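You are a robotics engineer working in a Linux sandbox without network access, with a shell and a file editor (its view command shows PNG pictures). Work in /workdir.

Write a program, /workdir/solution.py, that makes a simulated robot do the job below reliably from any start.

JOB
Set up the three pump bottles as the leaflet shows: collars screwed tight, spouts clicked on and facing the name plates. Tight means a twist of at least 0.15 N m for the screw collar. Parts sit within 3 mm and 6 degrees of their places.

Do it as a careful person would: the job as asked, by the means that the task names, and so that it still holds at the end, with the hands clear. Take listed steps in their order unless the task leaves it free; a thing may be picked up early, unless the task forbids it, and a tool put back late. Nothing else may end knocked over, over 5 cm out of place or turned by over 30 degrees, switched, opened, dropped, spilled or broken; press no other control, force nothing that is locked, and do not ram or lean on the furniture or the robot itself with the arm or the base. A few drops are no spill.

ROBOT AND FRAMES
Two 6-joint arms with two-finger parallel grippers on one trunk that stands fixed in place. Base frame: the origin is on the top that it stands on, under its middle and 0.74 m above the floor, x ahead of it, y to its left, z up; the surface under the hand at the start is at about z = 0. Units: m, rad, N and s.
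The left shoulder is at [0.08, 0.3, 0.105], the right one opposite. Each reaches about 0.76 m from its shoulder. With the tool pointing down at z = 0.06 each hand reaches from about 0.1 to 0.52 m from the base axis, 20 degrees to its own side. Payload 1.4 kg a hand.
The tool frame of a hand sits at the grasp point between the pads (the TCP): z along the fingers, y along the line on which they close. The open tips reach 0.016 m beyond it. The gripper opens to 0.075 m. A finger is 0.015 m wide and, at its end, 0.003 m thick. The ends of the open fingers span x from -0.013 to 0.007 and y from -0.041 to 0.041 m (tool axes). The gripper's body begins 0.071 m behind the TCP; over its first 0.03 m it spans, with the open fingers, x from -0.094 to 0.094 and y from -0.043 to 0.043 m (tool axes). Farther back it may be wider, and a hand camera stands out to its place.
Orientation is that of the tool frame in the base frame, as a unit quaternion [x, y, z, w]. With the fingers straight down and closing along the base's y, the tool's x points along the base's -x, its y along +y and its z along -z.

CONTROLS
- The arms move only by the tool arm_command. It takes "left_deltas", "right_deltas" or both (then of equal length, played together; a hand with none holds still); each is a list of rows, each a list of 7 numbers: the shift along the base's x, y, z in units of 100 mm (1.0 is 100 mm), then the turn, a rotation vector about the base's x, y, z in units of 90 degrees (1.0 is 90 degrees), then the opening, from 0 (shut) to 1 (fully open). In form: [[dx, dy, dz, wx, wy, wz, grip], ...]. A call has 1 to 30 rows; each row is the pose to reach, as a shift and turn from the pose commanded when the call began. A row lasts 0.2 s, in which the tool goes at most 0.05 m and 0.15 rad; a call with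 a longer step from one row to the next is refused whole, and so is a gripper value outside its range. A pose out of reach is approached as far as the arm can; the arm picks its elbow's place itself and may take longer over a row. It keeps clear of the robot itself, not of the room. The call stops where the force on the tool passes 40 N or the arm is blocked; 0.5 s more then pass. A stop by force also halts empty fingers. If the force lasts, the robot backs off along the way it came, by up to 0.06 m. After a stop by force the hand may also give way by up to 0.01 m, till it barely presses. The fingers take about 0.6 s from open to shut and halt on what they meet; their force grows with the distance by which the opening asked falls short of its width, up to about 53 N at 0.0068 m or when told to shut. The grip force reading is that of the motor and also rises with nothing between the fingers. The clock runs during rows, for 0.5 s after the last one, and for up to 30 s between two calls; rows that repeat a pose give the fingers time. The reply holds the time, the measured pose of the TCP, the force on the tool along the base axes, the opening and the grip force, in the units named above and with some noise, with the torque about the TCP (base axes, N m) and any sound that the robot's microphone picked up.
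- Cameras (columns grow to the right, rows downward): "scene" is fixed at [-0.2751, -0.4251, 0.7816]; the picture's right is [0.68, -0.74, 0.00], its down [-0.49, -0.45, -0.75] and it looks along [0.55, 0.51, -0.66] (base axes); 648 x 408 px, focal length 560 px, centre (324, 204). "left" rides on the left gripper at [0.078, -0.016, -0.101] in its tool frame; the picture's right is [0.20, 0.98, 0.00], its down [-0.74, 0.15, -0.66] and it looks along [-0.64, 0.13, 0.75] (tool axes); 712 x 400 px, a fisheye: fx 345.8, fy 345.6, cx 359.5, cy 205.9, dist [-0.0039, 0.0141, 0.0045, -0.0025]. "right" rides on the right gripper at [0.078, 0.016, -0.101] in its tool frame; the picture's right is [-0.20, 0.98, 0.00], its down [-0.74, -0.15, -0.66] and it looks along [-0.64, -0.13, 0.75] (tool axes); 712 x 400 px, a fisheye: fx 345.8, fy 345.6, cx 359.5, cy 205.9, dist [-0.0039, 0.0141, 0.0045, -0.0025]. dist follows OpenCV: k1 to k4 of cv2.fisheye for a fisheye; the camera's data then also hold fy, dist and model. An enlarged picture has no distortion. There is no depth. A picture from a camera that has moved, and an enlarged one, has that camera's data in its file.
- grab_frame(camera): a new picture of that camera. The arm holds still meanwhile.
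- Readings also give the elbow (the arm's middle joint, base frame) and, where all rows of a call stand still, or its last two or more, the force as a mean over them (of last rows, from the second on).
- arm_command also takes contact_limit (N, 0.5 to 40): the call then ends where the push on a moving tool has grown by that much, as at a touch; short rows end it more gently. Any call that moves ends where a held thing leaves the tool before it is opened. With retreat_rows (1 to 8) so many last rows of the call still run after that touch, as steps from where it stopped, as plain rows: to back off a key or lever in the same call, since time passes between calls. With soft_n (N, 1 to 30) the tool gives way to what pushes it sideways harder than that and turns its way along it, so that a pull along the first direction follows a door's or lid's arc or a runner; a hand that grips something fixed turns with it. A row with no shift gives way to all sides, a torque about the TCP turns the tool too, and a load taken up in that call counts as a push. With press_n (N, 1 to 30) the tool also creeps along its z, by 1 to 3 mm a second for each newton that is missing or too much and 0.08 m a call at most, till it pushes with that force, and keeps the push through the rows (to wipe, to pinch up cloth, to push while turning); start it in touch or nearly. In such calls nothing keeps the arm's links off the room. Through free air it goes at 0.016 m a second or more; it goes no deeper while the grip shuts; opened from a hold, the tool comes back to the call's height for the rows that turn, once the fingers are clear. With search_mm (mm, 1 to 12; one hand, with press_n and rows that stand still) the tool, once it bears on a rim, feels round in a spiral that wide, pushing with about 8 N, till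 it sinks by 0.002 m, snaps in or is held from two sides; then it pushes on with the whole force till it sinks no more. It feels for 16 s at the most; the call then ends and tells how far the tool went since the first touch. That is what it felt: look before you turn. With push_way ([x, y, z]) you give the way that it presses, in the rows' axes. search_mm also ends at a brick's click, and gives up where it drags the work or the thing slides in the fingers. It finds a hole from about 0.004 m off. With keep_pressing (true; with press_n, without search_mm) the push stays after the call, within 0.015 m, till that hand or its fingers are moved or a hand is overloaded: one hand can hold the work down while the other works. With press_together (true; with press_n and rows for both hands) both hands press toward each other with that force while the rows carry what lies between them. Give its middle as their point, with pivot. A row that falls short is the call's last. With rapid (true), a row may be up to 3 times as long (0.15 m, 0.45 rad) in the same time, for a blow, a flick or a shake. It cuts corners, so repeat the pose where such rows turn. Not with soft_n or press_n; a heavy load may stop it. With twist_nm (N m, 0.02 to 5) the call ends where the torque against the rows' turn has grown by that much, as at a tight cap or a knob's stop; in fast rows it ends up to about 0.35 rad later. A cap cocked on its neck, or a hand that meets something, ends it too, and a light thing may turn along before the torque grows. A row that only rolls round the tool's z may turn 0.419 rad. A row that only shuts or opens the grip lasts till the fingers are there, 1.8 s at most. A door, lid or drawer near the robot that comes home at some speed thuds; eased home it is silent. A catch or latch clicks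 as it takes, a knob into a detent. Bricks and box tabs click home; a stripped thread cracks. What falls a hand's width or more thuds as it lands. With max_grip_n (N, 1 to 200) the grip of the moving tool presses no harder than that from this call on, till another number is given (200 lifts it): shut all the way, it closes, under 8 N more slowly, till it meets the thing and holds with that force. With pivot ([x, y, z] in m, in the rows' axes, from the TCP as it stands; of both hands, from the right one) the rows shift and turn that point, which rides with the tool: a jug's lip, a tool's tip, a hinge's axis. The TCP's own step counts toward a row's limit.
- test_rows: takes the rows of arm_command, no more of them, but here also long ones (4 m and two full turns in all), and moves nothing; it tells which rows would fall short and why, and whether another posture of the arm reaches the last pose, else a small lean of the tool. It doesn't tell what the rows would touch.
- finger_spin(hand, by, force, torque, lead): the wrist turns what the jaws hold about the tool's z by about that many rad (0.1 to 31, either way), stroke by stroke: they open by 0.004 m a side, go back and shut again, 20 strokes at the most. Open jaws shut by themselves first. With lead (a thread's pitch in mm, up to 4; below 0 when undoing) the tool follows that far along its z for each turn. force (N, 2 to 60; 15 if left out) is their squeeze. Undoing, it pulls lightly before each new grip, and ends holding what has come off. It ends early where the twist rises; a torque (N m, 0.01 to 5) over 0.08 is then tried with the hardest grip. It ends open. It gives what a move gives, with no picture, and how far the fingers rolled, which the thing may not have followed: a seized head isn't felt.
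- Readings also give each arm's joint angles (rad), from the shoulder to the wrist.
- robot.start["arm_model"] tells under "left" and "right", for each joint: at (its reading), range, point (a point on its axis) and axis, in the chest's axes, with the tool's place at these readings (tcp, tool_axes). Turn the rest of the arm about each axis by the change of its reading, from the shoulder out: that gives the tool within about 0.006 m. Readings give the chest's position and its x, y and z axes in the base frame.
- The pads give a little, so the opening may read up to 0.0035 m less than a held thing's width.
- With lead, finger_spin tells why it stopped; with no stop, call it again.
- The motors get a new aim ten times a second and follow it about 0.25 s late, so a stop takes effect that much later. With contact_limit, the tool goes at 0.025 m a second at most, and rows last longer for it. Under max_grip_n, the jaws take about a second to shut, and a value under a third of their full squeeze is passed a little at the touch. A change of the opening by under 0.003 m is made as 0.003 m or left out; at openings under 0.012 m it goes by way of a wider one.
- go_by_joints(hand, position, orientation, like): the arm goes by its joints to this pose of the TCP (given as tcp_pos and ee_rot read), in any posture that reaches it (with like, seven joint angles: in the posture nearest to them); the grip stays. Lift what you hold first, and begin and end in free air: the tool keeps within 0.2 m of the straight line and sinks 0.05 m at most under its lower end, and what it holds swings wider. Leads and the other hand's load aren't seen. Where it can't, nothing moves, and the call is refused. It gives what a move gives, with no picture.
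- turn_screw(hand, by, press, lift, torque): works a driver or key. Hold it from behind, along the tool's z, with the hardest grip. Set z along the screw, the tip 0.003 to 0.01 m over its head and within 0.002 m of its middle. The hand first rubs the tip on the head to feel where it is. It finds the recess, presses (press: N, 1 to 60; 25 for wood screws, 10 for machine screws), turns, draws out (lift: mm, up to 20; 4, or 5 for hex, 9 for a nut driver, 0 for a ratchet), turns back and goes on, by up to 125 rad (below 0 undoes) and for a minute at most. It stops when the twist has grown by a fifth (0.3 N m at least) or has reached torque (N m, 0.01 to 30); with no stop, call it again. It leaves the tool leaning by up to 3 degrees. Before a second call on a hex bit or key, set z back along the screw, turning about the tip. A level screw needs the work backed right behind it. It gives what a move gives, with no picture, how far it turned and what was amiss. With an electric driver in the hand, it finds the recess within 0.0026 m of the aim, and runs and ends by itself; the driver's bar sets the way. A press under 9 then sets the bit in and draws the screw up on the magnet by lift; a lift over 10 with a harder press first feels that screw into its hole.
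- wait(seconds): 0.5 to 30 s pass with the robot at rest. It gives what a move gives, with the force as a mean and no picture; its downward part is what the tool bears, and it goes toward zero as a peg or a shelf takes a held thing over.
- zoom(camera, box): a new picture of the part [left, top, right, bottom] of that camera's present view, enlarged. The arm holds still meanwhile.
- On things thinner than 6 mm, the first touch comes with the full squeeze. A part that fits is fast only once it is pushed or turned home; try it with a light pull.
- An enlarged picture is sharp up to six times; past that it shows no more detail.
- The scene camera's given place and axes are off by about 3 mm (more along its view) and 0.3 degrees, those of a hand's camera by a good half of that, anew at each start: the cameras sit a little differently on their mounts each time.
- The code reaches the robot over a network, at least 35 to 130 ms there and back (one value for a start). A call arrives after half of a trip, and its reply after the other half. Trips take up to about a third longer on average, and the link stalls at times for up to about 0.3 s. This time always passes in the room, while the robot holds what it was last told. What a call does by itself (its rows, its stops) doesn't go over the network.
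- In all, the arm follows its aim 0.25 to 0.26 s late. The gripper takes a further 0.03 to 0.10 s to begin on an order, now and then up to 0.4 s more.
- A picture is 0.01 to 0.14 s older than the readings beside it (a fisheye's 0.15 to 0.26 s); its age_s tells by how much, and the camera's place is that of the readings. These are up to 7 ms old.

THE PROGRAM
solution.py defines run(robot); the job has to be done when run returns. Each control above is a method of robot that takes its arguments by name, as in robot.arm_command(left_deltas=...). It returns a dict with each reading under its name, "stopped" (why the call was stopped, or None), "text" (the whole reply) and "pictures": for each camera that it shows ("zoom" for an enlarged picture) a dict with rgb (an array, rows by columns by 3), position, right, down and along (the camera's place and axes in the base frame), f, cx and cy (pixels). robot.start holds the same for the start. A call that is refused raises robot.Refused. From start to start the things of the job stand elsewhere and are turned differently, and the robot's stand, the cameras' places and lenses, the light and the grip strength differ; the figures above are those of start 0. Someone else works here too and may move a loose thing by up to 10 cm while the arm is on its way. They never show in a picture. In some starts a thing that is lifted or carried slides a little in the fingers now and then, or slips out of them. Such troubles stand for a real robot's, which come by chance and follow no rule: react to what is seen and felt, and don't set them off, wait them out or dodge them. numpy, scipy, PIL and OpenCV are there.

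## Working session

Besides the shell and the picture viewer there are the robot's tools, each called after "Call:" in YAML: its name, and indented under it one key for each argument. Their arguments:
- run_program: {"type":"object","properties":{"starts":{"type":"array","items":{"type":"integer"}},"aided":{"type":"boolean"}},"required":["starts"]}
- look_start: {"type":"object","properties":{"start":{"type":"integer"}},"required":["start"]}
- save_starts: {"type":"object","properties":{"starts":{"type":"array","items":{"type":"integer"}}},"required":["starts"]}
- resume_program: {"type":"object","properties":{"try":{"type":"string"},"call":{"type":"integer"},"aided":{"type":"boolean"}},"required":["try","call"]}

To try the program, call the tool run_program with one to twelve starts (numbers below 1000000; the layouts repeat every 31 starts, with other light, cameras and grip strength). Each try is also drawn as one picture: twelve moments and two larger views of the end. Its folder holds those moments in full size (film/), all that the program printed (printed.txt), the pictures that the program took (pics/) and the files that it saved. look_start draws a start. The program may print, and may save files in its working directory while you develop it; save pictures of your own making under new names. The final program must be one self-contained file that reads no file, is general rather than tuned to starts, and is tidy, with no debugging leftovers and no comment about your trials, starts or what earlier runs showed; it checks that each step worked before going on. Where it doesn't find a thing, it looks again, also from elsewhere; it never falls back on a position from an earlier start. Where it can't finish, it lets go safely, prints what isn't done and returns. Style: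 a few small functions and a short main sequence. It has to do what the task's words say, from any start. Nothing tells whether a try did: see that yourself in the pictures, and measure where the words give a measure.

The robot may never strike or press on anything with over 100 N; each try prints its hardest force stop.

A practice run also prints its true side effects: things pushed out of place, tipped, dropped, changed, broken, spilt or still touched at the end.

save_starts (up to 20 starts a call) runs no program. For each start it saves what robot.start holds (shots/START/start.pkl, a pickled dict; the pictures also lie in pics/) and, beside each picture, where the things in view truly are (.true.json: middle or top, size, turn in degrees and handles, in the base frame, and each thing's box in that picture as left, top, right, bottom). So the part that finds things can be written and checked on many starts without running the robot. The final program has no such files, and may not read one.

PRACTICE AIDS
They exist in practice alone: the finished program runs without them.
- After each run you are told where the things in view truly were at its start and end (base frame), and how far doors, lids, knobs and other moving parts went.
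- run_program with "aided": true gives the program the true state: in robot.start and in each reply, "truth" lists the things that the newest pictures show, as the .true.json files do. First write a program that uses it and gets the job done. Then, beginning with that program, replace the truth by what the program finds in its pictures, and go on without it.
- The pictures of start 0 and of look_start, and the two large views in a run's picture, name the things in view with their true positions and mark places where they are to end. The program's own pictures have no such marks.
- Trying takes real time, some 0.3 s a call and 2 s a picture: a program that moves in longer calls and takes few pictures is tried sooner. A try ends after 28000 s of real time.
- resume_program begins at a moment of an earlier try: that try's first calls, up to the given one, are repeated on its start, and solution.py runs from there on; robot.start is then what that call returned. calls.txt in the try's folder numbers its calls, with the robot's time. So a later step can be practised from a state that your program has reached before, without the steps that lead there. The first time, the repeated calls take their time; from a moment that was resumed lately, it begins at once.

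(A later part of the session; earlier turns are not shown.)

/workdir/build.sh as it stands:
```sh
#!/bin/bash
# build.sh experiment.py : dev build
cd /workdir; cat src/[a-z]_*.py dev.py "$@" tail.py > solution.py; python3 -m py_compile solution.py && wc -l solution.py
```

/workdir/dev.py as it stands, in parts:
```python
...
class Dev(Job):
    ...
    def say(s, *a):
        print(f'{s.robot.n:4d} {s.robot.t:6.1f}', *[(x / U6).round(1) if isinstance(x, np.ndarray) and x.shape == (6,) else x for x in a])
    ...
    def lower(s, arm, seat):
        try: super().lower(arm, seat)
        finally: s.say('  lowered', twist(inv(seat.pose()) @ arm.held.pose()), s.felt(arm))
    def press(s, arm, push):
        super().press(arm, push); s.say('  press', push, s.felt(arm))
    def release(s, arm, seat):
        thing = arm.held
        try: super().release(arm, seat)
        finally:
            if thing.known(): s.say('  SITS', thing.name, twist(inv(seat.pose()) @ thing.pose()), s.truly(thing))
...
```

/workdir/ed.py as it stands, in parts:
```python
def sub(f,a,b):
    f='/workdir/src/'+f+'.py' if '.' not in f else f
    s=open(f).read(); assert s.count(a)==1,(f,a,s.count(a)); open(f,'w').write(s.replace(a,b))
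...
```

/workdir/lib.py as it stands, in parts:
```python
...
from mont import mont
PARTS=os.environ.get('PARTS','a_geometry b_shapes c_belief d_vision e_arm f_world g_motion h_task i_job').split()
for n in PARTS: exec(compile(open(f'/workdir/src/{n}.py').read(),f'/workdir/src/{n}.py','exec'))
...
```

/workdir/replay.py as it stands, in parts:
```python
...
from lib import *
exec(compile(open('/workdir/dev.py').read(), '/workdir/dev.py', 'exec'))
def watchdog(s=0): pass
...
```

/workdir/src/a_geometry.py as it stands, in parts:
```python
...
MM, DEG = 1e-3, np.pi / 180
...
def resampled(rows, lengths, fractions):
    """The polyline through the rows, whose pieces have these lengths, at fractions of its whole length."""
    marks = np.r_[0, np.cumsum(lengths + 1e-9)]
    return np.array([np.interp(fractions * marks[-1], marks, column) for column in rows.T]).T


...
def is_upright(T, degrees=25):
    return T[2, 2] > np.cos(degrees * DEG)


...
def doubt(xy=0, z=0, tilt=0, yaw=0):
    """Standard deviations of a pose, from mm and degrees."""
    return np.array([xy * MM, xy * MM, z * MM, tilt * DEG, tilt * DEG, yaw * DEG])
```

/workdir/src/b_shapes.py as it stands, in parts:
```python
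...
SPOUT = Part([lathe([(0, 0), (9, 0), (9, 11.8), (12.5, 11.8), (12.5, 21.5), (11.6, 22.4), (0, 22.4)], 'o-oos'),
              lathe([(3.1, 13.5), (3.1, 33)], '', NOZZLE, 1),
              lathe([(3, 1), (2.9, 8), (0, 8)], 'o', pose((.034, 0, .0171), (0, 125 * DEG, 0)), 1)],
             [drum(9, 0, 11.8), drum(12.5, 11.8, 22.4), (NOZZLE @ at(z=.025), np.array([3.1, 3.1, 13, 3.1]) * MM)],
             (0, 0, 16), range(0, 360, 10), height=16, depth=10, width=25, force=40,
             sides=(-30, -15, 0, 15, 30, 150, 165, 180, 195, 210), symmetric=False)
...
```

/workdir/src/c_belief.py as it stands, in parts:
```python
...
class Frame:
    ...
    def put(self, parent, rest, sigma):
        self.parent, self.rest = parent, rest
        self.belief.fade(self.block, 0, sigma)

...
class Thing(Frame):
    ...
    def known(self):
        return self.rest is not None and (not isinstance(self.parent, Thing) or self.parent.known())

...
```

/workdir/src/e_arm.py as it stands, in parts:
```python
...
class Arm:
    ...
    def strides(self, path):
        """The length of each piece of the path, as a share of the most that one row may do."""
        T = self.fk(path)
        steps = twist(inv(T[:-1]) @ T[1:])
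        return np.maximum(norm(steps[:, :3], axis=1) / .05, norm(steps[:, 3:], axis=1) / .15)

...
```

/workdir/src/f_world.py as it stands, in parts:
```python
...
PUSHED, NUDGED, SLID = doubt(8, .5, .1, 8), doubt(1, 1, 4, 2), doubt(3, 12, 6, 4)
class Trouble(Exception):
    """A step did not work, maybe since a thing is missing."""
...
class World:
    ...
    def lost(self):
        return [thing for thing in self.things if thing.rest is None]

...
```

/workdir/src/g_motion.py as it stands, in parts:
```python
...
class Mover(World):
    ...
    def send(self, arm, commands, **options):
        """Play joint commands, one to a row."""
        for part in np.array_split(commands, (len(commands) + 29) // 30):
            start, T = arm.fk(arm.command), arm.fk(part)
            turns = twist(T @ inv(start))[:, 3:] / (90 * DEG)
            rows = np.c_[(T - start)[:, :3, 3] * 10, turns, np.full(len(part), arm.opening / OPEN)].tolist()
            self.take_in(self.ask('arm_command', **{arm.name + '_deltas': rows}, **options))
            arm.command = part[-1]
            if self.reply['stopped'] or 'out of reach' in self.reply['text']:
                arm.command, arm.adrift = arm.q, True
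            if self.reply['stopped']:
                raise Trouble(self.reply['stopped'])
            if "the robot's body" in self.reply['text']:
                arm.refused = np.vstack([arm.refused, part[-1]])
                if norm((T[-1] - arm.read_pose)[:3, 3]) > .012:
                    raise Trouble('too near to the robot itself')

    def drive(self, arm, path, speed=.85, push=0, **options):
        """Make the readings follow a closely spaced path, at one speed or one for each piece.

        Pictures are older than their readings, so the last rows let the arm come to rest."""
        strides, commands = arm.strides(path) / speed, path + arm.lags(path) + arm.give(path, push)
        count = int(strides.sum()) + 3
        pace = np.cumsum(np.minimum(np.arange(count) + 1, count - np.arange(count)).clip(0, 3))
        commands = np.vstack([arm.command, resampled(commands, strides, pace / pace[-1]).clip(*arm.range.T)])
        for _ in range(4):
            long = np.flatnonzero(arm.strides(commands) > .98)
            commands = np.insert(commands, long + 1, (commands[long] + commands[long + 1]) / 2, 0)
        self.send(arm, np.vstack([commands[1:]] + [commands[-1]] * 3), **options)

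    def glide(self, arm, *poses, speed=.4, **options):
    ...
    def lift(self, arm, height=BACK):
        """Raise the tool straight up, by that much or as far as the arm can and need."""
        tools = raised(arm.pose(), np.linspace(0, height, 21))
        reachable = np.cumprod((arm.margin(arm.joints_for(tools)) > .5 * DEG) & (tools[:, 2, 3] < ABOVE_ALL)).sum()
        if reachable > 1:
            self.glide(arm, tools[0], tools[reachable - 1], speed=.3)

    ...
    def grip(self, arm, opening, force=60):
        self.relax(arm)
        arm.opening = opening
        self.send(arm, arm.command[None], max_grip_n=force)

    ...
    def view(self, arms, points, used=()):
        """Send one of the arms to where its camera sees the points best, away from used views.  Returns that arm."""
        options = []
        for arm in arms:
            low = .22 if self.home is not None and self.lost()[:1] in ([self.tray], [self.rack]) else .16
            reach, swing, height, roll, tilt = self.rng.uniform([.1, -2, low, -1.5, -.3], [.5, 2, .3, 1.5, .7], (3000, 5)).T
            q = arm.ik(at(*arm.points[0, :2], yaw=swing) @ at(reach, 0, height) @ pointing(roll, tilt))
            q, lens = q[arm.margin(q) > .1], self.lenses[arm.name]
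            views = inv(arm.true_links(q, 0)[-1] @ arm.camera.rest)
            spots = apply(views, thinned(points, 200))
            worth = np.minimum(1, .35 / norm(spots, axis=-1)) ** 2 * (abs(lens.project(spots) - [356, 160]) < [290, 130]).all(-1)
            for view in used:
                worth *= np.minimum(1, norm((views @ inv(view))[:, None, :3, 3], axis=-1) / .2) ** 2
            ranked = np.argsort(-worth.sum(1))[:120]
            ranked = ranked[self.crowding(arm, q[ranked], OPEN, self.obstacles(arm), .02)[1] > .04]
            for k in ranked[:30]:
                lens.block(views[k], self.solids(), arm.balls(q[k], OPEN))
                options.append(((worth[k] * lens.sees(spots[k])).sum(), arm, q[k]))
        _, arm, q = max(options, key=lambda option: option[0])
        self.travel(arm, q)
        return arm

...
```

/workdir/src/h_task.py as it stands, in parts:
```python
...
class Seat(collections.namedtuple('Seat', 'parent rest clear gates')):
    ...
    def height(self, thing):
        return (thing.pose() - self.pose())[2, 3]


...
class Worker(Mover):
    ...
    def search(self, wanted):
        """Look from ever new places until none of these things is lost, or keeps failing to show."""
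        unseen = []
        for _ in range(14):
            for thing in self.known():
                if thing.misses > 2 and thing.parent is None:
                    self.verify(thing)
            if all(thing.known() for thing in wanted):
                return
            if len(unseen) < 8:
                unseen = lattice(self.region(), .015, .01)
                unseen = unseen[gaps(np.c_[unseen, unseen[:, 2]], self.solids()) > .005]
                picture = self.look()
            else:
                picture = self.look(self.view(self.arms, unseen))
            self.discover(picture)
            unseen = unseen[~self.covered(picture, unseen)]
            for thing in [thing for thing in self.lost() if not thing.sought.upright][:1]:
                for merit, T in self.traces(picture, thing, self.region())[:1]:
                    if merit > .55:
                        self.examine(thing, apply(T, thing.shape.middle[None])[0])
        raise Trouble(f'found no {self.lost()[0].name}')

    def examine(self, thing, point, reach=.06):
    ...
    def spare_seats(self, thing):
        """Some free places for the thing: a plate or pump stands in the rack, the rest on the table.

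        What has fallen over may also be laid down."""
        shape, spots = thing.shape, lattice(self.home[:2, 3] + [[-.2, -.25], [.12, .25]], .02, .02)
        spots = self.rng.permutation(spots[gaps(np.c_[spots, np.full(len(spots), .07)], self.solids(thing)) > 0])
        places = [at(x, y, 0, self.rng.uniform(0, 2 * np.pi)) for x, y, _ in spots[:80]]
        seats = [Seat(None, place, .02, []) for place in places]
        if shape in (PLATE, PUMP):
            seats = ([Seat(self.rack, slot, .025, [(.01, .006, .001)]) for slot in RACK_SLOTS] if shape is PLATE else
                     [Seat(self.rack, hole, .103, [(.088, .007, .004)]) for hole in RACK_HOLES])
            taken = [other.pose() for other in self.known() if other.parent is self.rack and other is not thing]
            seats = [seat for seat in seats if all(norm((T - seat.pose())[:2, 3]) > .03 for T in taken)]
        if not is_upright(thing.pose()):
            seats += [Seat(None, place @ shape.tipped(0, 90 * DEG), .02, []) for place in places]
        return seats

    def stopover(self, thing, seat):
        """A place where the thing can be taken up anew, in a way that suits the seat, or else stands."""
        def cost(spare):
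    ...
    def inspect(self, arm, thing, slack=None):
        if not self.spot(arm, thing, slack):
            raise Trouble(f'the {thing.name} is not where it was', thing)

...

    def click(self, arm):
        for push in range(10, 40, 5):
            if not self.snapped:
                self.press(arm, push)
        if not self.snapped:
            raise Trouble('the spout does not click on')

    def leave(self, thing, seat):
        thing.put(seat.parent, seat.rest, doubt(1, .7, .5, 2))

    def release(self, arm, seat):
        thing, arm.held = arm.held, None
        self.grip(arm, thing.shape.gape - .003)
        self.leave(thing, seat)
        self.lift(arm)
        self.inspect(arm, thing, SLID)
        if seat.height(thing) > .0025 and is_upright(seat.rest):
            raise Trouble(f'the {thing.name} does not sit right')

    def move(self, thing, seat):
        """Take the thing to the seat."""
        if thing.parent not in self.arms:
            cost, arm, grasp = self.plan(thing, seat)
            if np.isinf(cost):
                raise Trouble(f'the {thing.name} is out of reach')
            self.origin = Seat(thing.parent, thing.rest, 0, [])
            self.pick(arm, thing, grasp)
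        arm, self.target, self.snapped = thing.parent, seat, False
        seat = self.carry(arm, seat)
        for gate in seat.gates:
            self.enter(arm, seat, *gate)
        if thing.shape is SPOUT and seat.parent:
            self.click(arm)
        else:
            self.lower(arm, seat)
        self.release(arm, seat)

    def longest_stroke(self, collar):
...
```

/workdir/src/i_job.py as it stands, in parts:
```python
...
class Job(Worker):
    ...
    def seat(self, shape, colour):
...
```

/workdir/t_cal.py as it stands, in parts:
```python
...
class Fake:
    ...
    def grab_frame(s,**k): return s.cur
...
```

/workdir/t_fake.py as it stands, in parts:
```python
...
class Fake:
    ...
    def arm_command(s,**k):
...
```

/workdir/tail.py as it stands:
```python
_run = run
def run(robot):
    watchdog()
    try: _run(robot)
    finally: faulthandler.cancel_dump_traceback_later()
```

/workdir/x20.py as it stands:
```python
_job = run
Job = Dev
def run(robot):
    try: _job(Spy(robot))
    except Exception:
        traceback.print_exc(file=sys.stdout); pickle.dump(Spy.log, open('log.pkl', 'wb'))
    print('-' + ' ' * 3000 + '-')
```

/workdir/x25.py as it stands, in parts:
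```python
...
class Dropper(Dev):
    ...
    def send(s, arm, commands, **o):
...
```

View /tmp/a.png

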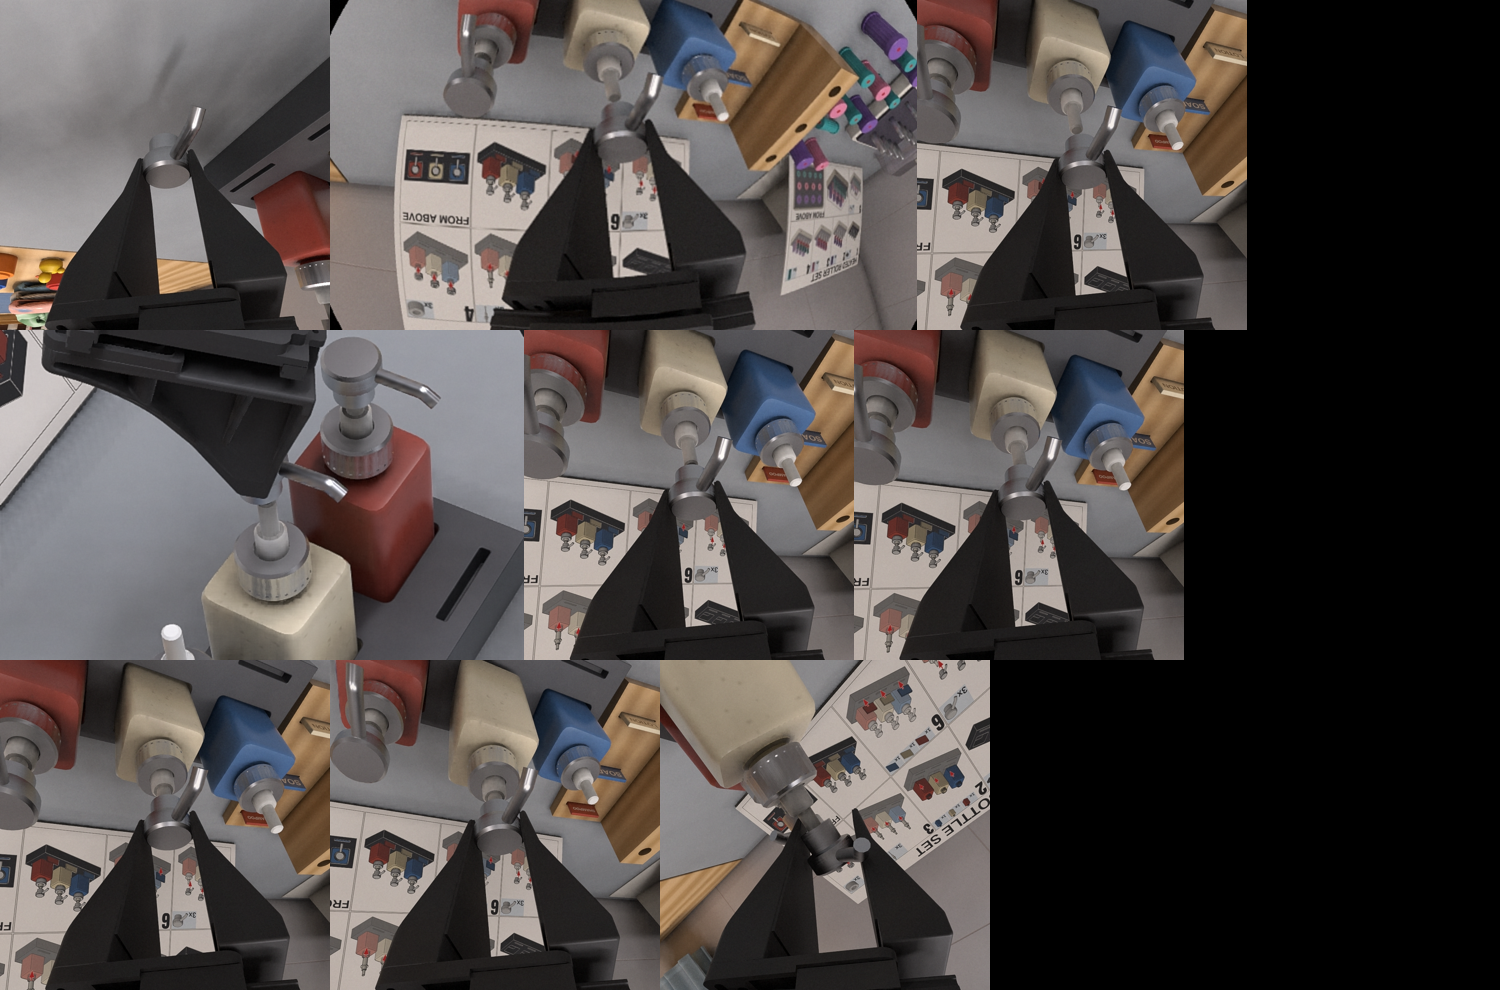

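```bash
cd /workdir; cat src/e_arm.py; cat > solution.py <<'EOF'
def show(r):
    print(' | '.join(l for l in r['text'].split('\n') if not l.startswith(('left_', 'chest', 'left joints', 'right joints', 'right_elbow'))))
    for t in r.get('truth', []):
        if ('spout' in t['name'] or 'cream square' in t['name']) and t['centre'][2] > .05: print('    ', t['name'], t['centre'], t['foot_top_z'], t['yaw'], t['tilt'])
def run(robot):
    show(robot.start)
    show(robot.grab_frame(camera='right'))
    for k in range(4):
        show(robot.arm_command(right_deltas=[[0, 0, .05, 0, 0, 0, 0], [0, 0, .1, 0, 0, 0, 0], [0, 0, .1, 0, 0, 0, 0]]))
        show(robot.grab_frame(camera='right'))
EOF
```

```text
# ---------------------------------------------------------------- an arm

JOINTS = [0, 1, 3, 4, 5, 6]
FRICTION, SCATTER = np.array([.36, .75, .85, .75, .63, .6]) * DEG, .16 * DEG
STIFFNESS = np.array([80, 80, 80, 10, 10, 10])
# Spread of the joints' offsets, sag and play, of the arm's foot and of the tool's mount.
ARM_ERRORS = np.r_[np.array([1, 1, 1, 4, 1.5, 1.5]) * DEG, np.array([0, .3, .3, .8, 1.2, .5]),
                   np.array([.25, .1, .08, .08, .15, .15]) * DEG, doubt(6, 6, .9, 1.5), doubt(1.5, 1.5, .3, .5)]
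OPEN, LEAST_BEND = .075, 29 * DEG
WOBBLE = doubt(.5, .5, .12, .12)


def finger_balls():
    table, balls = np.array(FINGER), []
    for z in 13, 8, 2, -5, -13, -23, -35, -48, -62:
        back, outer, inner = (np.interp(z, table[:, 0], table[:, k]) for k in (1, 2, 3))
        r = max(2.5, (outer - inner) / 2)
        balls += [(x, (outer + inner) / 2, z, r) for x in np.linspace(6.5 - r, back + r, int((6.5 - back) / (r + 2)) + 1)]
    return np.array(balls + [(-80, 14, -72, 16)]) * MM


def hand_balls(side):
    body = [(x, y, -92, 20) for x in (-76, -46, -16) for y in (-26, 0, 26)] + [(-44, 0, z, 35) for z in (-120, -150)]
    body += [(x, 0, -76, 14) for x in (-76, -58, -40)]
    stalk = [(x, -side * (x + 20) * .16, -126, 13) for x in (0, 20, 40, 60)]
    return np.array(body + stalk + [(82, -16 * side, -112, 21)]) * MM


class Arm:
    """Kinematics with the estimated errors.  q are joint readings; each method takes stacks, too."""

    def __init__(self, belief, start, name):
        self.belief, self.name, self.side = belief, name, 1 if name == 'left' else -1
        model, chest = start['arm_model'][name], np.array(start['chest position'])
        self.zero, self.range, axes, points = (np.array(model[k])[JOINTS] for k in ('at', 'range', 'axis', 'point'))
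        self.axes, self.points, self.range[2, 0] = unit(axes), points + chest, LEAST_BEND
        self.screws = np.zeros((6, 4, 4))
        self.screws[:, :3, :3] = np.cross(np.eye(3), self.axes[:, None])
        self.screws[:, :3, 3] = -np.cross(self.axes, self.points)
        self.tool = pose(model['tcp'] + chest, Rotation.from_matrix(np.transpose(model['tool_axes'])).as_rotvec())
        self.straight = np.r_[0, self.zero[1:3], np.pi - self.zero[1:3].sum(), np.pi / 2, 0]
        self.shifts = self.jacobian(self.zero).T * [1, 1, 1, 0, 0, 0]
        self.errors, self.wobble = belief.add(ARM_ERRORS), belief.add(WOBBLE)
        self.q = self.command = self.zero
        self.held, self.opening, self.adrift, self.refused = None, OPEN, True, np.zeros((0, 6))
        self.fingers = [Thing(belief, 'finger', Shape([finger_edges(s)], []), self) for s in (1, -1)]
        self.read(start)
        self.camera = Frame(belief, self, inv(self.read_pose) @ camera_pose(start['pictures'][name]), doubt(1.5, 1.5, .2, .2))
        foot, shoulder, elbow, wrist, motor, _ = self.points
        bend = elbow + [.06, 0, .06]
        self.limbs = [np.vstack([np.c_[np.linspace(a, b, n), np.full(n, r)] for a, b, n, r in limb]) for limb in (
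            [(foot * [1, 1, .5], shoulder, 2, .05)], [(shoulder, elbow, 7, .042)],
            [(elbow, bend, 2, .06), (bend, wrist, 6, .042)], [(wrist, motor, 3, .04)])]
        self.hand, self.finger = hand_balls(self.side), finger_balls()

    def links(self, q):
        angle = (q - self.zero)[..., None, None]
        turns = np.eye(4) + np.sin(angle) * self.screws + (1 - np.cos(angle)) * (self.screws @ self.screws)
        return list(itertools.accumulate(np.moveaxis(turns, -3, 0), np.matmul))

    def fk(self, q):
        return self.links(q)[-1] @ self.tool

    def jacobian(self, q):
        """Rows: the tool's shift and turn in the base frame.  Columns: joints."""
        links = np.stack(self.links(q), -3)
        axes = (links[..., :3, :3] @ self.axes[..., None])[..., 0]
        lever = (links[..., 5:, :, :] @ self.tool)[..., :3, 3] - apply(links, self.points[:, None])[..., 0, :]
        return np.concatenate([np.cross(axes, lever), axes], -1).swapaxes(-1, -2)

    def ik(self, T):
        """Closed form: the last two axes meet, and the three before them are parallel."""
        links = self.links(self.straight)
        home, sign = links[-1] @ self.tool, np.sign(self.axes[[0, 4, 5], [2, 0, 2]])
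        _, shoulder, elbow, wrist, motor, _ = [apply(link, p[None])[0] - self.points[0] for link, p in zip(links, self.points)]
        centre = np.r_[wrist[:2], motor[2]] + self.points[0]
        target = apply(T @ inv(home), centre[None])[..., 0, :] - self.points[0]
        swing = np.arctan2(target[..., 1], target[..., 0])
        R = (at(yaw=-swing) @ T @ inv(home))[..., :3, :3]
        pitch, roll = np.arctan2(R[..., 0, 2], R[..., 2, 2]), np.arctan2(R[..., 1, 0], R[..., 1, 1])
        shoulder, upper, fore = (v[0] + 1j * v[2] for v in (shoulder, elbow - shoulder, wrist - elbow))
        span = norm(target[..., :2], axis=-1) + 1j * (target[..., 2] + (wrist[2] - motor[2]) * np.exp(-1j * pitch)) - shoulder
        cos = (abs(span) ** 2 + abs(upper) ** 2 - abs(fore) ** 2) / (2 * abs(span) * abs(upper))
        reached = abs(upper) * span / abs(span) * np.exp(1j * np.arccos(cos.clip(-1, 1)))
        first, second = np.angle(upper / reached), np.angle(fore / (span - reached))
        q = np.stack([sign[0] * swing, first, second - first, pitch - second,
                      -sign[1] * np.arcsin(R[..., 1, 2].clip(-1, 1)), sign[2] * roll], -1)
        return self.straight + q

    def levers(self, q):
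        """The lever of the hand's weight about each joint."""
        J, T = self.jacobian(q), self.fk(q)
        return J[..., 2, :] + (J[..., 3:, :] * np.cross(T[..., :3, :3] @ [-.04, 0, -.12], [0, 0, 1])[..., None]).sum(-2)

    def friction(self, q):
        """The lag at which each joint breaks free, which grows with its load."""
        loaded = [0, 0, 0, .55, .63, 0] + [0, 3.2, 0, 6, 12, 0] * abs(self.levers(q))
        return (loaded * DEG).clip(FRICTION, [1.5, 2.2, 1, 1.2, 1.5, 1] * FRICTION)

    def true_links(self, q, lag, X=None):
        X = self.belief.x if X is None else X
        offset, sag, play, base, tool = np.split(X[..., self.errors], 5, -1)
        base = base - offset @ self.shifts
        error = offset + .1 * sag * self.levers(q) + play * np.tanh(lag / FRICTION)
        links = [moved(base) @ link for link in self.links(q + error)]
        return links[:4] + [links[5] @ self.tool @ moved(tool + X[..., self.wobble])]

    def pose(self, X=None):
        return self.true_links(self.q, self.command - self.q, X)[-1]

    def joints_for(self, T, lag=0):
        """The readings at which the tool truly is at T."""
        aim = T
        for _ in range(3):
            q = self.ik(aim).clip(*self.range.T)
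            aim = T @ inv(self.true_links(q, lag)[-1]) @ self.fk(q)
        return self.ik(aim)

    def give(self, q, push=0):
        """How far the soft joints give way under their load, and when the tool pushes down that hard."""
        weight = 2 if self.held and self.held.shape is BOTTLE else .4
        return (weight - push) * self.jacobian(q)[..., 2, :] / STIFFNESS

    def lags(self, path):
        """How far the command must run ahead of each posture on the path, against the joints' friction."""
        frictions = self.friction(path)
        anchor, ways = path[0], [((self.command - self.q - self.give(self.q)) / frictions[0]).clip(-1, 1)]
        for q in path[1:]:
            turning = abs(q - anchor) > .12 * DEG
            ways.append(np.where(turning, np.sign(q - anchor), ways[-1]))
            anchor = np.where(turning, q, anchor)
        return ways * frictions

    def strides(self, path):
        """The length of each piece of the path, as a share of the most that one row may do."""
        T = self.fk(path)
        steps = twist(inv(T[:-1]) @ T[1:])
        return np.maximum(norm(steps[:, :3], axis=1) / .05, norm(steps[:, 3:], axis=1) / .15)

    def margin(self, q):
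        return np.minimum(q - self.range[:, 0], self.range[:, 1] - q).min(-1)

    def balls(self, q, width, extra=()):
        """The arm as spheres [x, y, z, radius]."""
        fingers = [(self.finger + [0, width / 2, 0, 0]) * [1, side, 1, 1] for side in (1, -1)]
        groups = zip(self.true_links(q, 0), self.limbs + [np.vstack([self.hand, *fingers, *extra])])
        return np.concatenate([placed(link, balls) for link, balls in groups], -2)

    def read(self, reply):
        self.read_pose = pose(reply[self.name + '_tcp_pos'], Rotation.from_quat(reply[self.name + '_ee_rot']).as_rotvec())
        q = self.ik(self.read_pose)
        keep = np.exp(-norm(q - self.q) / .6)
        self.belief.fade(self.wobble, keep, WOBBLE * np.sqrt(1 - keep ** 2))
        self.q, self.width = q, reply[self.name + '_grip_width']
        for finger, side in zip(self.fingers, (1, -1)):
            finger.put(self, at(y=side * self.width / 2), [.1 * MM, .6 * MM, .1 * MM, 0, 0, 0])
```

Call:
resume_program:
  try: "runs/048_start96"
  call: 502
  aided: true

```text
start 96: the program ran to its end; ended at 956 s after 9 calls; force stops 0; side effects: pump spout is still touched; picture: runs/049_start96/film.png
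truly, at the start (base frame, m): blue square bottle middle [0.403, -0.308, 0.052], turned -173.0 degrees; white pump middle [0.447, 0.108, 0.072], turned 95.0 degrees; blue name plate middle [0.391, 0.031, 0.024], turned -85.0 degrees; cream square bottle middle [0.448, -0.205, 0.052], turned 34.0 degrees; white pump middle [0.385, 0.103, 0.072], turned 95.0 degrees; cream name plate middle [0.329, 0.026, 0.024], turned -85.0 degrees; red square bottle middle [0.263, -0.406, 0.052], turned 90.0 degrees; white pump middle [0.323, 0.098, 0.072], turned 95.0 degrees; red name plate middle [0.453, 0.037, 0.024], turned -85.0 degrees; screw collar middle [0.226, -0.006, 0.008], turned 1.0 degrees; pump spout middle [0.079, 0.128, 0.011], turned -174.0 degrees; screw collar middle [0.253, 0.084, 0.008], turned 37.0 degrees; pump spout middle [0.21, -0.183, 0.011], turned -170.0 degrees; screw collar middle [0.158, -0.006, 0.008], turned 158.0 degrees; pump spout middle [0.15, -0.189, 0.011], turned 13.0 degrees; small hair roller middle [0.363, 0.278, 0.031], turned 90.0 degrees
truly, at the end (base frame, m): blue square bottle middle [0.354, -0.065, 0.06], turned -92.0 degrees; white pump middle [0.354, -0.065, 0.086], turned 85.0 degrees; blue name plate middle [0.391, 0.032, 0.024], turned -86.0 degrees; cream square bottle middle [0.354, -0.141, 0.06], turned -2.0 degrees; white pump middle [0.353, -0.141, 0.086], turned 27.0 degrees; cream name plate middle [0.329, 0.027, 0.024], turned -86.0 degrees; red square bottle middle [0.354, -0.215, 0.06], turned -2.0 degrees; white pump middle [0.354, -0.215, 0.086], turned 40.0 degrees; red name plate middle [0.453, 0.037, 0.024], turned -86.0 degrees; screw collar middle [0.353, -0.141, 0.109], turned -85.0 degrees; screw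 collar middle [0.354, -0.065, 0.109], turned 12.0 degrees; pump spout middle [0.339, -0.142, 0.15], turned -91.0 degrees; screw collar middle [0.354, -0.215, 0.109], turned 76.0 degrees; pump spout middle [0.34, -0.215, 0.149], turned -90.0 degrees; bottle caddy middle [0.34, -0.14, 0.017], turned -90.0 degrees; roller heater middle [0.335, 0.53, 0.045], turned -90.0 degrees
[0.449, 0.154, 0.0, 1.532, 1.192, 1.445, -0.009] | heard: snap
     cream square bottle [0.354, -0.14, 0.06] [0.008, 0.112] -2.0 0
     pump spout [0.34, -0.141, 0.15] [0.137, 0.163] -91.0 3
     pump spout [0.34, -0.215, 0.149] [0.138, 0.16] -90.0 0
taken
     cream square bottle [0.354, -0.14, 0.06] [0.008, 0.112] -2.0 0
     pump spout [0.34, -0.141, 0.15] [0.137, 0.163] -91.0 3
     pump spout [0.34, -0.215, 0.149] [0.138, 0.16] -90.0 0
time: 953.9 | right_tcp_pos: [0.3485, -0.1385, 0.1571] | right_ee_rot: [-0.233, 0.963, 0.088, 0.108] | right_ft_force: [-2.3, 0.9, 20.3] | right_ft_torque: [-0.05, -0.17, 0.0] | right_grip_width: 0.0246 | right_gripper_force: 36.9 | right_joint angles: [0.449, 0.166, 0.0, 1.508, 1.218, 1.445, -0.01]
     cream square bottle [0.354, -0.14, 0.06] [0.008, 0.112] -2.0 0
     pump spout [0.34, -0.141, 0.15] [0.137, 0.163] -91.0 3
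     pump spout [0.34, -0.215, 0.149] [0.138, 0.16] -90.0 0
taken
     cream square bottle [0.354, -0.14, 0.06] [0.008, 0.112] -2.0 0
     pump spout [0.34, -0.141, 0.15] [0.137, 0.163] -91.0 3
     pump spout [0.34, -0.215, 0.149] [0.138, 0.16] -90.0 0
time: 955.1 | right_tcp_pos: [0.3488, -0.1381, 0.1607] | right_ee_rot: [-0.234, 0.963, 0.087, 0.104] | right_ft_force: [-0.6, 0.2, 16.5] | right_ft_torque: [0.02, -0.16, 0.09] | right_grip_width: 0.0246 | right_gripper_force: 36.6 | right_joint angles: [0.45, 0.18, 0.0, 1.477, 1.244, 1.445, -0.012]
     cream square bottle [0.354, -0.14, 0.06] [0.008, 0.112] -2.0 0
     pump spout [0.339, -0.141, 0.15] [0.137, 0.163] -91.0 3
     pump spout [0.34, -0.215, 0.149] [0.138, 0.16] -90.0 0
taken
     cream square bottle [0.354, -0.14, 0.06] [0.008, 0.112] -2.0 0
     pump spout [0.339, -0.141, 0.15] [0.137, 0.163] -91.0 3
     pump spout [0.34, -0.215, 0.149] [0.138, 0.16] -90.0 0
time: 956.3 | right_tcp_pos: [0.3488, -0.1387, 0.1612] | right_ee_rot: [-0.236, 0.963, 0.084, 0.095] | right_ft_force: [-0.2, 0.4, 11.5] | right_ft_torque: [0.14, -0.08, 0.03] | right_grip_width: 0.0246 | right_gripper_force: 36.7 | right_joint angles: [0.449, 0.195, 0.0, 1.456, 1.269, 1.447, -0.017]
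     cream square bottle [0.354, -0.141, 0.06] [0.008, 0.112] -2.0 0
     pump spout [0.339, -0.142, 0.15] [0.137, 0.163] -91.0 3
     pump spout [0.34, -0.215, 0.149] [0.138, 0.16] -90.0 0
taken
     cream square bottle [0.354, -0.141, 0.06] [0.008, 0.112] -2.0 0
     pump spout [0.339, -0.142, 0.15] [0.137, 0.163] -91.0 3
     pump spout [0.34, -0.215, 0.149] [0.138, 0.16] -90.0 0
```

```bash
cd /workdir; cat ed.py; python3 - <<'EOF'
from ed import *
sub('h_task', '''    def click(self, arm):
        for push in range(10, 40, 5):
            if not self.snapped:
                self.press(arm, push)
        if not self.snapped:
            raise Trouble('the spout does not click on')

    def leave(self, thing, seat):
        thing.put(seat.parent, seat.rest, doubt(1, .7, .5, 2))

    def release(self, arm, seat):
        thing, arm.held = arm.held, None
        self.grip(arm, thing.shape.gape - .003)
        self.leave(thing, seat)
        self.lift(arm)
        self.inspect(arm, thing, SLID)
        if seat.height(thing) > .0025 and is_upright(seat.rest):
            raise Trouble(f'the {thing.name} does not sit right')
''', '''    def release(self, arm, seat, allowed=.0025):
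        """Let go, back off, and see that the thing is on its seat and no higher than allowed."""
        thing, arm.held = arm.held, None
        thing.put(seat.parent, seat.rest, doubt(1, .7, .5, 2))
        self.grip(arm, thing.shape.gape - .003)
        self.lift(arm)
        self.inspect(arm, thing, SLID)
        if seat.height(thing) > allowed and is_upright(seat.rest):
            raise Trouble(f'the {thing.name} does not sit right')

    def press_home(self, arm):
        """Press the spout ever harder till it snaps.  A new grip frees one that has got cocked."""
        for attempt, push in itertools.product(range(3), range(10, 40, 5)):
            if attempt and push == 10:
                self.grip(arm, SPOUT.width + .008)
                self.grip(arm, 0, SPOUT.force)
            self.press(arm, push)
            if self.snapped:
                return

    def click(self, arm, seat):
        """Click the spout on.  It is let go whatever happens, since lifting it might lift the bottle."""
        with contextlib.suppress(Trouble):
            self.press_home(arm)
        try:
            self.release(arm, seat, .0008)
        except Trouble:
            if not self.snapped:
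                raise
''')
sub('h_task', '''            self.click(arm)
        else:
            self.lower(arm, seat)
        self.release(arm, seat)
''', '''            return self.click(arm, seat)
        self.lower(arm, seat)
        self.release(arm, seat)
''')
sub('g_motion', '''        """Play joint commands, one to a row."""
        for part in np.array_split(commands, (len(commands) + 29) // 30):
''', '''        """Play joint commands, one to a row, with more rows where a step is too long."""
        commands = np.vstack([arm.command, commands])
        for _ in range(4):
            long = np.flatnonzero(arm.strides(commands) > .98)
            commands = np.insert(commands, long + 1, (commands[long] + commands[long + 1]) / 2, 0)
        for part in np.array_split(commands[1:], (len(commands) + 28) // 30):
''')
sub('g_motion', '''        commands = np.vstack([arm.command, resampled(commands, strides, pace / pace[-1]).clip(*arm.range.T)])
        for _ in range(4):
            long = np.flatnonzero(arm.strides(commands) > .98)
            commands = np.insert(commands, long + 1, (commands[long] + commands[long + 1]) / 2, 0)
        self.send(arm, np.vstack([commands[1:]] + [commands[-1]] * 3), **options)
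''', '''        commands = resampled(commands, strides, pace / pace[-1]).clip(*arm.range.T)
        self.send(arm, np.vstack([commands] + [commands[-1]] * 3), **options)
''')
sub('g_motion', '''        _, arm, q = max(options, key=lambda option: option[0])
''', '''        if not options:
            raise Trouble('no free place to look from')
        _, arm, q = max(options, key=lambda option: option[0])
''')
sub('h_task', '''        raise Trouble(f'found no {self.lost()[0].name}')
''', '''        if not all(thing.known() for thing in wanted):
            raise Trouble(f'found no {self.lost()[0].name}')
''')
sub('h_task', '''90 * DEG), .02, []) for place in places]
        return seats
''', '''90 * DEG), .02, []) for place in places]
        if not seats:
            raise Trouble(f'no free place for the {thing.name}')
        return seats
''')
EOF
grep -n 'leave(' src/*.py x2*.py dev.py; cat src/c_belief.py; cat x25.py
```

```text
def sub(f,a,b):
    f='/workdir/src/'+f+'.py' if '.' not in f else f
    s=open(f).read(); assert s.count(a)==1,(f,a,s.count(a)); open(f,'w').write(s.replace(a,b))
def between(f,a,b,new):
    f='/workdir/src/'+f+'.py' if '.' not in f else f
    s=open(f).read(); assert s.count(a)==1,(f,a,s.count(a)); i=s.index(a); j=s.index(b,i+1) if b else len(s); open(f,'w').write(s[:i]+new+s[j:])
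# ---------------------------------------------------------------- the Kalman filter

class Belief:
    """Mean x and covariance P of all errors.  A pose is a function of x, or of a stack X of such."""

    def __init__(self):
        self.x, self.P = np.zeros(0), np.zeros((0, 0))

    def add(self, sigma):
        block = slice(len(self.x), len(self.x) + len(sigma))
        self.x, self.P = np.pad(self.x, (0, len(sigma))), np.pad(self.P, (0, len(sigma)))
        self.fade(block, 0, sigma)
        return block

    def fade(self, block, keep, sigma):
        self.x[block] *= keep
        self.P[block] *= np.c_[keep]
        self.P[:, block] *= keep
        self.P[block, block] += np.diag(np.square(sigma))

    def linear(self, function):
        """The pose at the mean, and how its twist changes with x."""
        T = function(self.x + 1e-6 * np.eye(len(self.x) + 1, len(self.x), -1))
        return T[0], twist(inv(T[0]) @ T[1:]).T / 1e-6

    def fuse(self, J, H, b):
        """Take in a measurement of J dx, given as information matrix H and vector b."""
        gain = self.P @ J.T @ inv(np.eye(len(H)) + H @ J @ self.P @ J.T)
        self.x = self.x + gain @ b
        P = self.P - gain @ H @ J @ self.P
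        self.P = (P + P.T) / 2

    def pin(self, function, sigma):
        """Take in that the pose is the identity, to within sigma."""
        T, J = self.linear(function)
        H = np.diag(1 / np.square(sigma))
        self.fuse(J, H, H @ twist(inv(T)))


class Frame:
    """An uncertain pose that rides on a parent (None: the table).  Its errors turn about the pivot."""

    def __init__(self, belief, parent, rest, sigma, pivot=np.eye(4)):
        self.belief, self.block, self.pivot = belief, belief.add(sigma), pivot
        self.parent, self.rest = parent, rest

    def pose(self, X=None):
        T = self.rest @ self.pivot @ moved((self.belief.x if X is None else X)[..., self.block]) @ inv(self.pivot)
        return T if self.parent is None else self.parent.pose(X) @ T

    def seen_from(self, other):
        return self.pose if other is None else lambda X=None: inv(other.pose(X)) @ self.pose(X)

    def put(self, parent, rest, sigma):
        self.parent, self.rest = parent, rest
        self.belief.fade(self.block, 0, sigma)

    def loosen(self, sigma):
        self.belief.fade(self.block, 1, sigma)

    def attach(self, parent, sigma):
        """Change the parent and keep the pose."""
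        rest, J = self.belief.linear(lambda X: self.seen_from(parent)(X) @ self.pivot)
        change = np.eye(J.shape[1])
        change[self.block] = J
        self.belief.P = change @ self.belief.P @ change.T
        self.belief.x[self.block] = 0
        self.parent, self.rest = parent, rest @ inv(self.pivot)
        self.loosen(sigma)


class Thing(Frame):
    def __init__(self, belief, name, shape, parent=None):
        super().__init__(belief, parent, None, doubt(.1), shape.centre)
        self.name, self.shape, self.sought, self.tints, self.misses = name, shape, shape, [], 0

    def known(self):
        return self.rest is not None and (not isinstance(self.parent, Thing) or self.parent.known())

    def base(self):
        """What stands on the table: the thing itself, or the one that bears it."""
        return self.parent.base() if isinstance(self.parent, Thing) else self

    def middle(self):
        return apply(self.pose(), self.shape.middle[None])[0]

    def halo(self):
        """Points just outside the thing's edges."""
        edges = self.shape.edges
        return apply(self.pose(), edges[:, :3] + 4 * MM * unit(edges[:, 6:9] + edges[:, 9:12]))

    def solids(self):
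        T = self.pose()
        return [(T @ place, size) for place, size in self.shape.solids]


# deliberate drops, to practise the recovery
class Dropper(Dev):
    armed = None; dropped = []
    def carry(s, arm, seat):
        k = sum(t.shape is arm.held.shape for t in s.dropped)
        n = sum(key[0] is arm.held.shape for key in s.seated)
        if arm.held not in s.dropped and seat.parent and seat.parent is not s.rack: s.armed = arm.held
        return super().carry(arm, seat)
    def send(s, arm, commands, **o):
        if s.armed and arm.held is s.armed and len(commands) > 6:
            s.dropped.append(s.armed); s.armed = None; commands = commands[:30]
            r = np.random.default_rng(s.robot.n); k = r.integers(1, max(2, len(commands) - 8)); commands = commands[:k + 3]
            start, T = arm.fk(arm.command), arm.fk(commands)
            g = np.where(np.arange(len(T)) >= k, min((arm.width + .012) / OPEN, 1), 0)
            rows = np.c_[(T - start)[:, :3, 3] * 10, twist(T @ inv(start))[:, 3:] / (90 * DEG), g].tolist()
            s.take_in(s.ask('arm_command', **{arm.name + '_deltas': rows})); arm.command = commands[-1]
            s.say('DROPPED', arm.held.name, 'row', k, (T[k, :3, 3] / MM).round())
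            s.glide(arm, arm.pose(), arm.pose()) if 0 else None
            arm.opening, arm.width = arm.width, 0
            raise Trouble('the held thing left the tool')
        super().send(arm, commands, **o)
    def relax(s, arm):
        if arm.width == 0: arm.width = arm.opening
        super().relax(arm)
    def assemble(s, things):
        if things is s.bottles: super().assemble(things); s.search(s.things); s.withdraw(); s.look(); s.say("LAST"); s.odd()
Job = Dropper
_job = run
def run(robot):
    try: _job(Spy(robot))
    except Exception:
        traceback.print_exc(file=sys.stdout); pickle.dump(Spy.log, open('log.pkl', 'wb'))
    print('-' + ' ' * 3000 + '-')
```

```bash
cd /workdir; for r in 041 045 048; do echo -n "$r: "; for d in runs/${r}_*; do n=${d##*start}; echo -n "$n($((n%31))) "; done; echo; done
python3 - <<'EOF'
from ed import *
sub('/workdir/dev.py', '''    def release(s, arm, seat):
        thing = arm.held
        try: super().release(arm, seat)''', '''    def release(s, arm, seat, *a):
        thing = arm.held
        try: super().release(arm, seat, *a)''')
EOF
cat > x26.py <<'EOF'
# full job; the first spout's snap is ignored in some starts
class Deaf(Dev):
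    deaf = False; tried = False
    def click(s, arm, seat):
        s.deaf = not s.tried and s.robot.n % 3 == 0; s.tried = True
        if s.deaf: s.say('DEAF')
        try: super().click(arm, seat)
        finally: s.deaf = False
    def take_in(s, reply):
        super().take_in(reply)
        if s.deaf: s.snapped = False
EOF
sed 's/^Job = Dev/Job = Deaf/' x20.py >> x26.py; ./build.sh x26.py; df -h . | tail -1
```

```text
041: 31(0) 32(1) 33(2) 34(3) 35(4) 36(5) 39(8) 40(9) 41(10) 42(11) 45(14) 49(18) 
045: 37(6) 38(7) 43(12) 44(13) 46(15) 47(16) 48(17) 50(19) 62(0) 65(3) 66(4) 72(10) 
048: 47(16) 96(3) 
1873 solution.py
/dev/vda        252G  8.4G   73G  11% /
```

Call:
run_program:
  starts: [96,94,95,98,99,100,101,102,104,107,110,111]
  aided: true

```text
start 96: the program ran to its end; ended at 1240 s after 621 calls; force stops 0; side effects: none; picture: runs/050_start96/film.png
truly, at the start (base frame, m): blue square bottle middle [0.403, -0.308, 0.052], turned -173.0 degrees; white pump middle [0.447, 0.108, 0.072], turned 95.0 degrees; blue name plate middle [0.391, 0.031, 0.024], turned -85.0 degrees; cream square bottle middle [0.448, -0.205, 0.052], turned 34.0 degrees; white pump middle [0.385, 0.103, 0.072], turned 95.0 degrees; cream name plate middle [0.329, 0.026, 0.024], turned -85.0 degrees; red square bottle middle [0.263, -0.406, 0.052], turned 90.0 degrees; white pump middle [0.323, 0.098, 0.072], turned 95.0 degrees; red name plate middle [0.453, 0.037, 0.024], turned -85.0 degrees; screw collar middle [0.226, -0.006, 0.008], turned 1.0 degrees; pump spout middle [0.079, 0.128, 0.011], turned -174.0 degrees; screw collar middle [0.253, 0.084, 0.008], turned 37.0 degrees; pump spout middle [0.21, -0.183, 0.011], turned -170.0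 degrees; screw collar middle [0.158, -0.006, 0.008], turned 158.0 degrees; pump spout middle [0.15, -0.189, 0.011], turned 13.0 degrees; small hair roller middle [0.363, 0.278, 0.031], turned 90.0 degrees
truly, at the end (base frame, m): blue square bottle middle [0.354, -0.065, 0.06], turned -92.0 degrees; white pump middle [0.354, -0.065, 0.086], turned 78.0 degrees; blue name plate middle [0.304, -0.064, 0.038], turned -90.0 degrees; cream square bottle middle [0.354, -0.14, 0.06], turned -2.0 degrees; white pump middle [0.354, -0.141, 0.086], turned 88.0 degrees; cream name plate middle [0.303, -0.141, 0.038], turned -89.0 degrees; red square bottle middle [0.354, -0.215, 0.06], turned -2.0 degrees; white pump middle [0.354, -0.215, 0.086], turned 12.0 degrees; red name plate middle [0.304, -0.216, 0.038], turned -90.0 degrees; screw collar middle [0.354, -0.14, 0.109], turned -44.0 degrees; pump spout middle [0.339, -0.065, 0.149], turned -89.0 degrees; screw collar middle [0.354, -0.065, 0.109], turned 14.0 degrees; pump spout middle [0.34, -0.14, 0.149], turned -90.0 degrees; screw collar middle [0.354, -0.215, 0.109], turned 76.0 degrees; pump spout middle [0.34, -0.215, 0.149], turned -90.0 degrees; toy duck middle [0.21, -0.62, 0.021], turned -60.0 degrees
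                                                                                                                                                                                                                                                                                                                                                                                                                                                                                                                                                                                                                                                                                                                                                                                                                                                                                                                                                                                                                                                                                                                                                                                                                                                                                                                                                                                                                                                                                                                                                                                                                                                                                                                                                                                                                                                                                                                                                                                                                                                                                                                                                                                                                                                                                                                                                                                                                                                                                                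                                                                                                  -

start 94: the program ran to its end; ended at 1633 s after 842 calls; force stops 1, the hardest at 52 N; side effects: none; picture: runs/050_start94/film.png
truly, at the start (base frame, m): blue square bottle middle [0.356, -0.273, 0.052], turned -65.0 degrees; white pump middle [0.434, 0.213, 0.072], turned 93.0 degrees; blue name plate middle [0.376, 0.137, 0.024], turned -87.0 degrees; cream square bottle middle [0.454, -0.113, 0.052], turned -112.0 degrees; white pump middle [0.372, 0.209, 0.072], turned 93.0 degrees; cream name plate middle [0.314, 0.134, 0.024], turned -87.0 degrees; red square bottle middle [0.092, 0.069, 0.052], turned 59.0 degrees; white pump middle [0.31, 0.205, 0.072], turned 93.0 degrees; red name plate middle [0.438, 0.141, 0.024], turned -87.0 degrees; screw collar middle [0.203, 0.203, 0.008], turned 89.0 degrees; pump spout middle [0.198, 0.068, 0.011], turned 45.0 degrees; screw collar middle [0.208, -0.101, 0.008], turned -85.0 degrees; pump spout middle [0.282, -0.218, 0.011], turned 24.0 degrees; screw collar middle [0.506, 0.224, 0.008], turned -135.0 degrees; pump spout middle [0.159, -0.021, 0.011], turned -133.0 degrees; medium hair roller middle [0.363, 0.311, 0.031], turned 90.0 degrees
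truly, at the end (base frame, m): blue square bottle middle [0.354, 0.035, 0.06], turned -92.0 degrees; white pump middle [0.353, -0.115, 0.086], turned 87.0 degrees; blue name plate middle [0.303, 0.036, 0.038], turned -91.0 degrees; cream square bottle middle [0.355, -0.04, 0.06], turned -91.0 degrees; cream name plate middle [0.302, -0.039, 0.038], turned -90.0 degrees; red square bottle middle [0.354, -0.115, 0.06], turned -2.0 degrees; white pump middle [0.354, 0.036, 0.086], turned 41.0 degrees; red name plate middle [0.303, -0.115, 0.038], turned -92.0 degrees; screw collar middle [0.354, 0.035, 0.109], turned 45.0 degrees; pump spout middle [0.34, 0.036, 0.149], turned -89.0 degrees; screw collar middle [0.354, -0.115, 0.109], turned -95.0 degrees; screw collar middle [0.355, -0.04, 0.109], turned 25.0 degrees; pump spout middle [0.339, -0.115, 0.149], turned -90.0 degrees; toy duck middle [0.21, -0.52, 0.021], turned -60.0 degrees; large hair roller middle [0.235, 0.445, 0.031], turned 90.0 degrees; orange bath cup middle [0.125, -0.525, 0.017], turned 90.0 degrees
                                                                                                                                                                                                                                                                                                                                                                                                                                                                                                                                                                                                                                                                                                                                                                                                                                                                                                                                                                                                                                                                                                                                                                                                                                                                                                                                                            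                                                                                                                                                                                                                                                                                                                                                                                                                                                                                                                                                                                                                                                                                                                                                                                                                                                                                                                                                                                                                                                                                                                                                                                                                                      -

start 95: the program ran to its end; ended at 1487 s after 777 calls; force stops 0; side effects: none; picture: runs/050_start95/film.png
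truly, at the start (base frame, m): blue square bottle middle [0.101, -0.109, 0.052], turned -127.0 degrees; white pump middle [0.468, 0.215, 0.072], turned 91.0 degrees; blue name plate middle [0.407, 0.142, 0.024], turned -89.0 degrees; cream square bottle middle [0.457, -0.285, 0.052], turned -145.0 degrees; white pump middle [0.406, 0.214, 0.072], turned 91.0 degrees; cream name plate middle [0.345, 0.141, 0.024], turned -89.0 degrees; red square bottle middle [0.326, -0.197, 0.052], turned -2.0 degrees; white pump middle [0.344, 0.213, 0.072], turned 91.0 degrees; red name plate middle [0.469, 0.143, 0.024], turned -89.0 degrees; screw collar middle [0.171, -0.062, 0.008], turned 71.0 degrees; pump spout middle [0.185, 0.169, 0.011], turned 122.0 degrees; screw collar middle [0.465, 0.062, 0.008], turned 137.0 degrees; pump spout middle [0.486, -0.014, 0.011], turned 165.0 degrees; screw collar middle [0.269, 0.132, 0.008], turned 31.0 degrees; pump spout middle [0.496, -0.101, 0.011], turned -46.0 degrees; medium hair roller middle [0.363, 0.311, 0.031], turned 90.0 degrees
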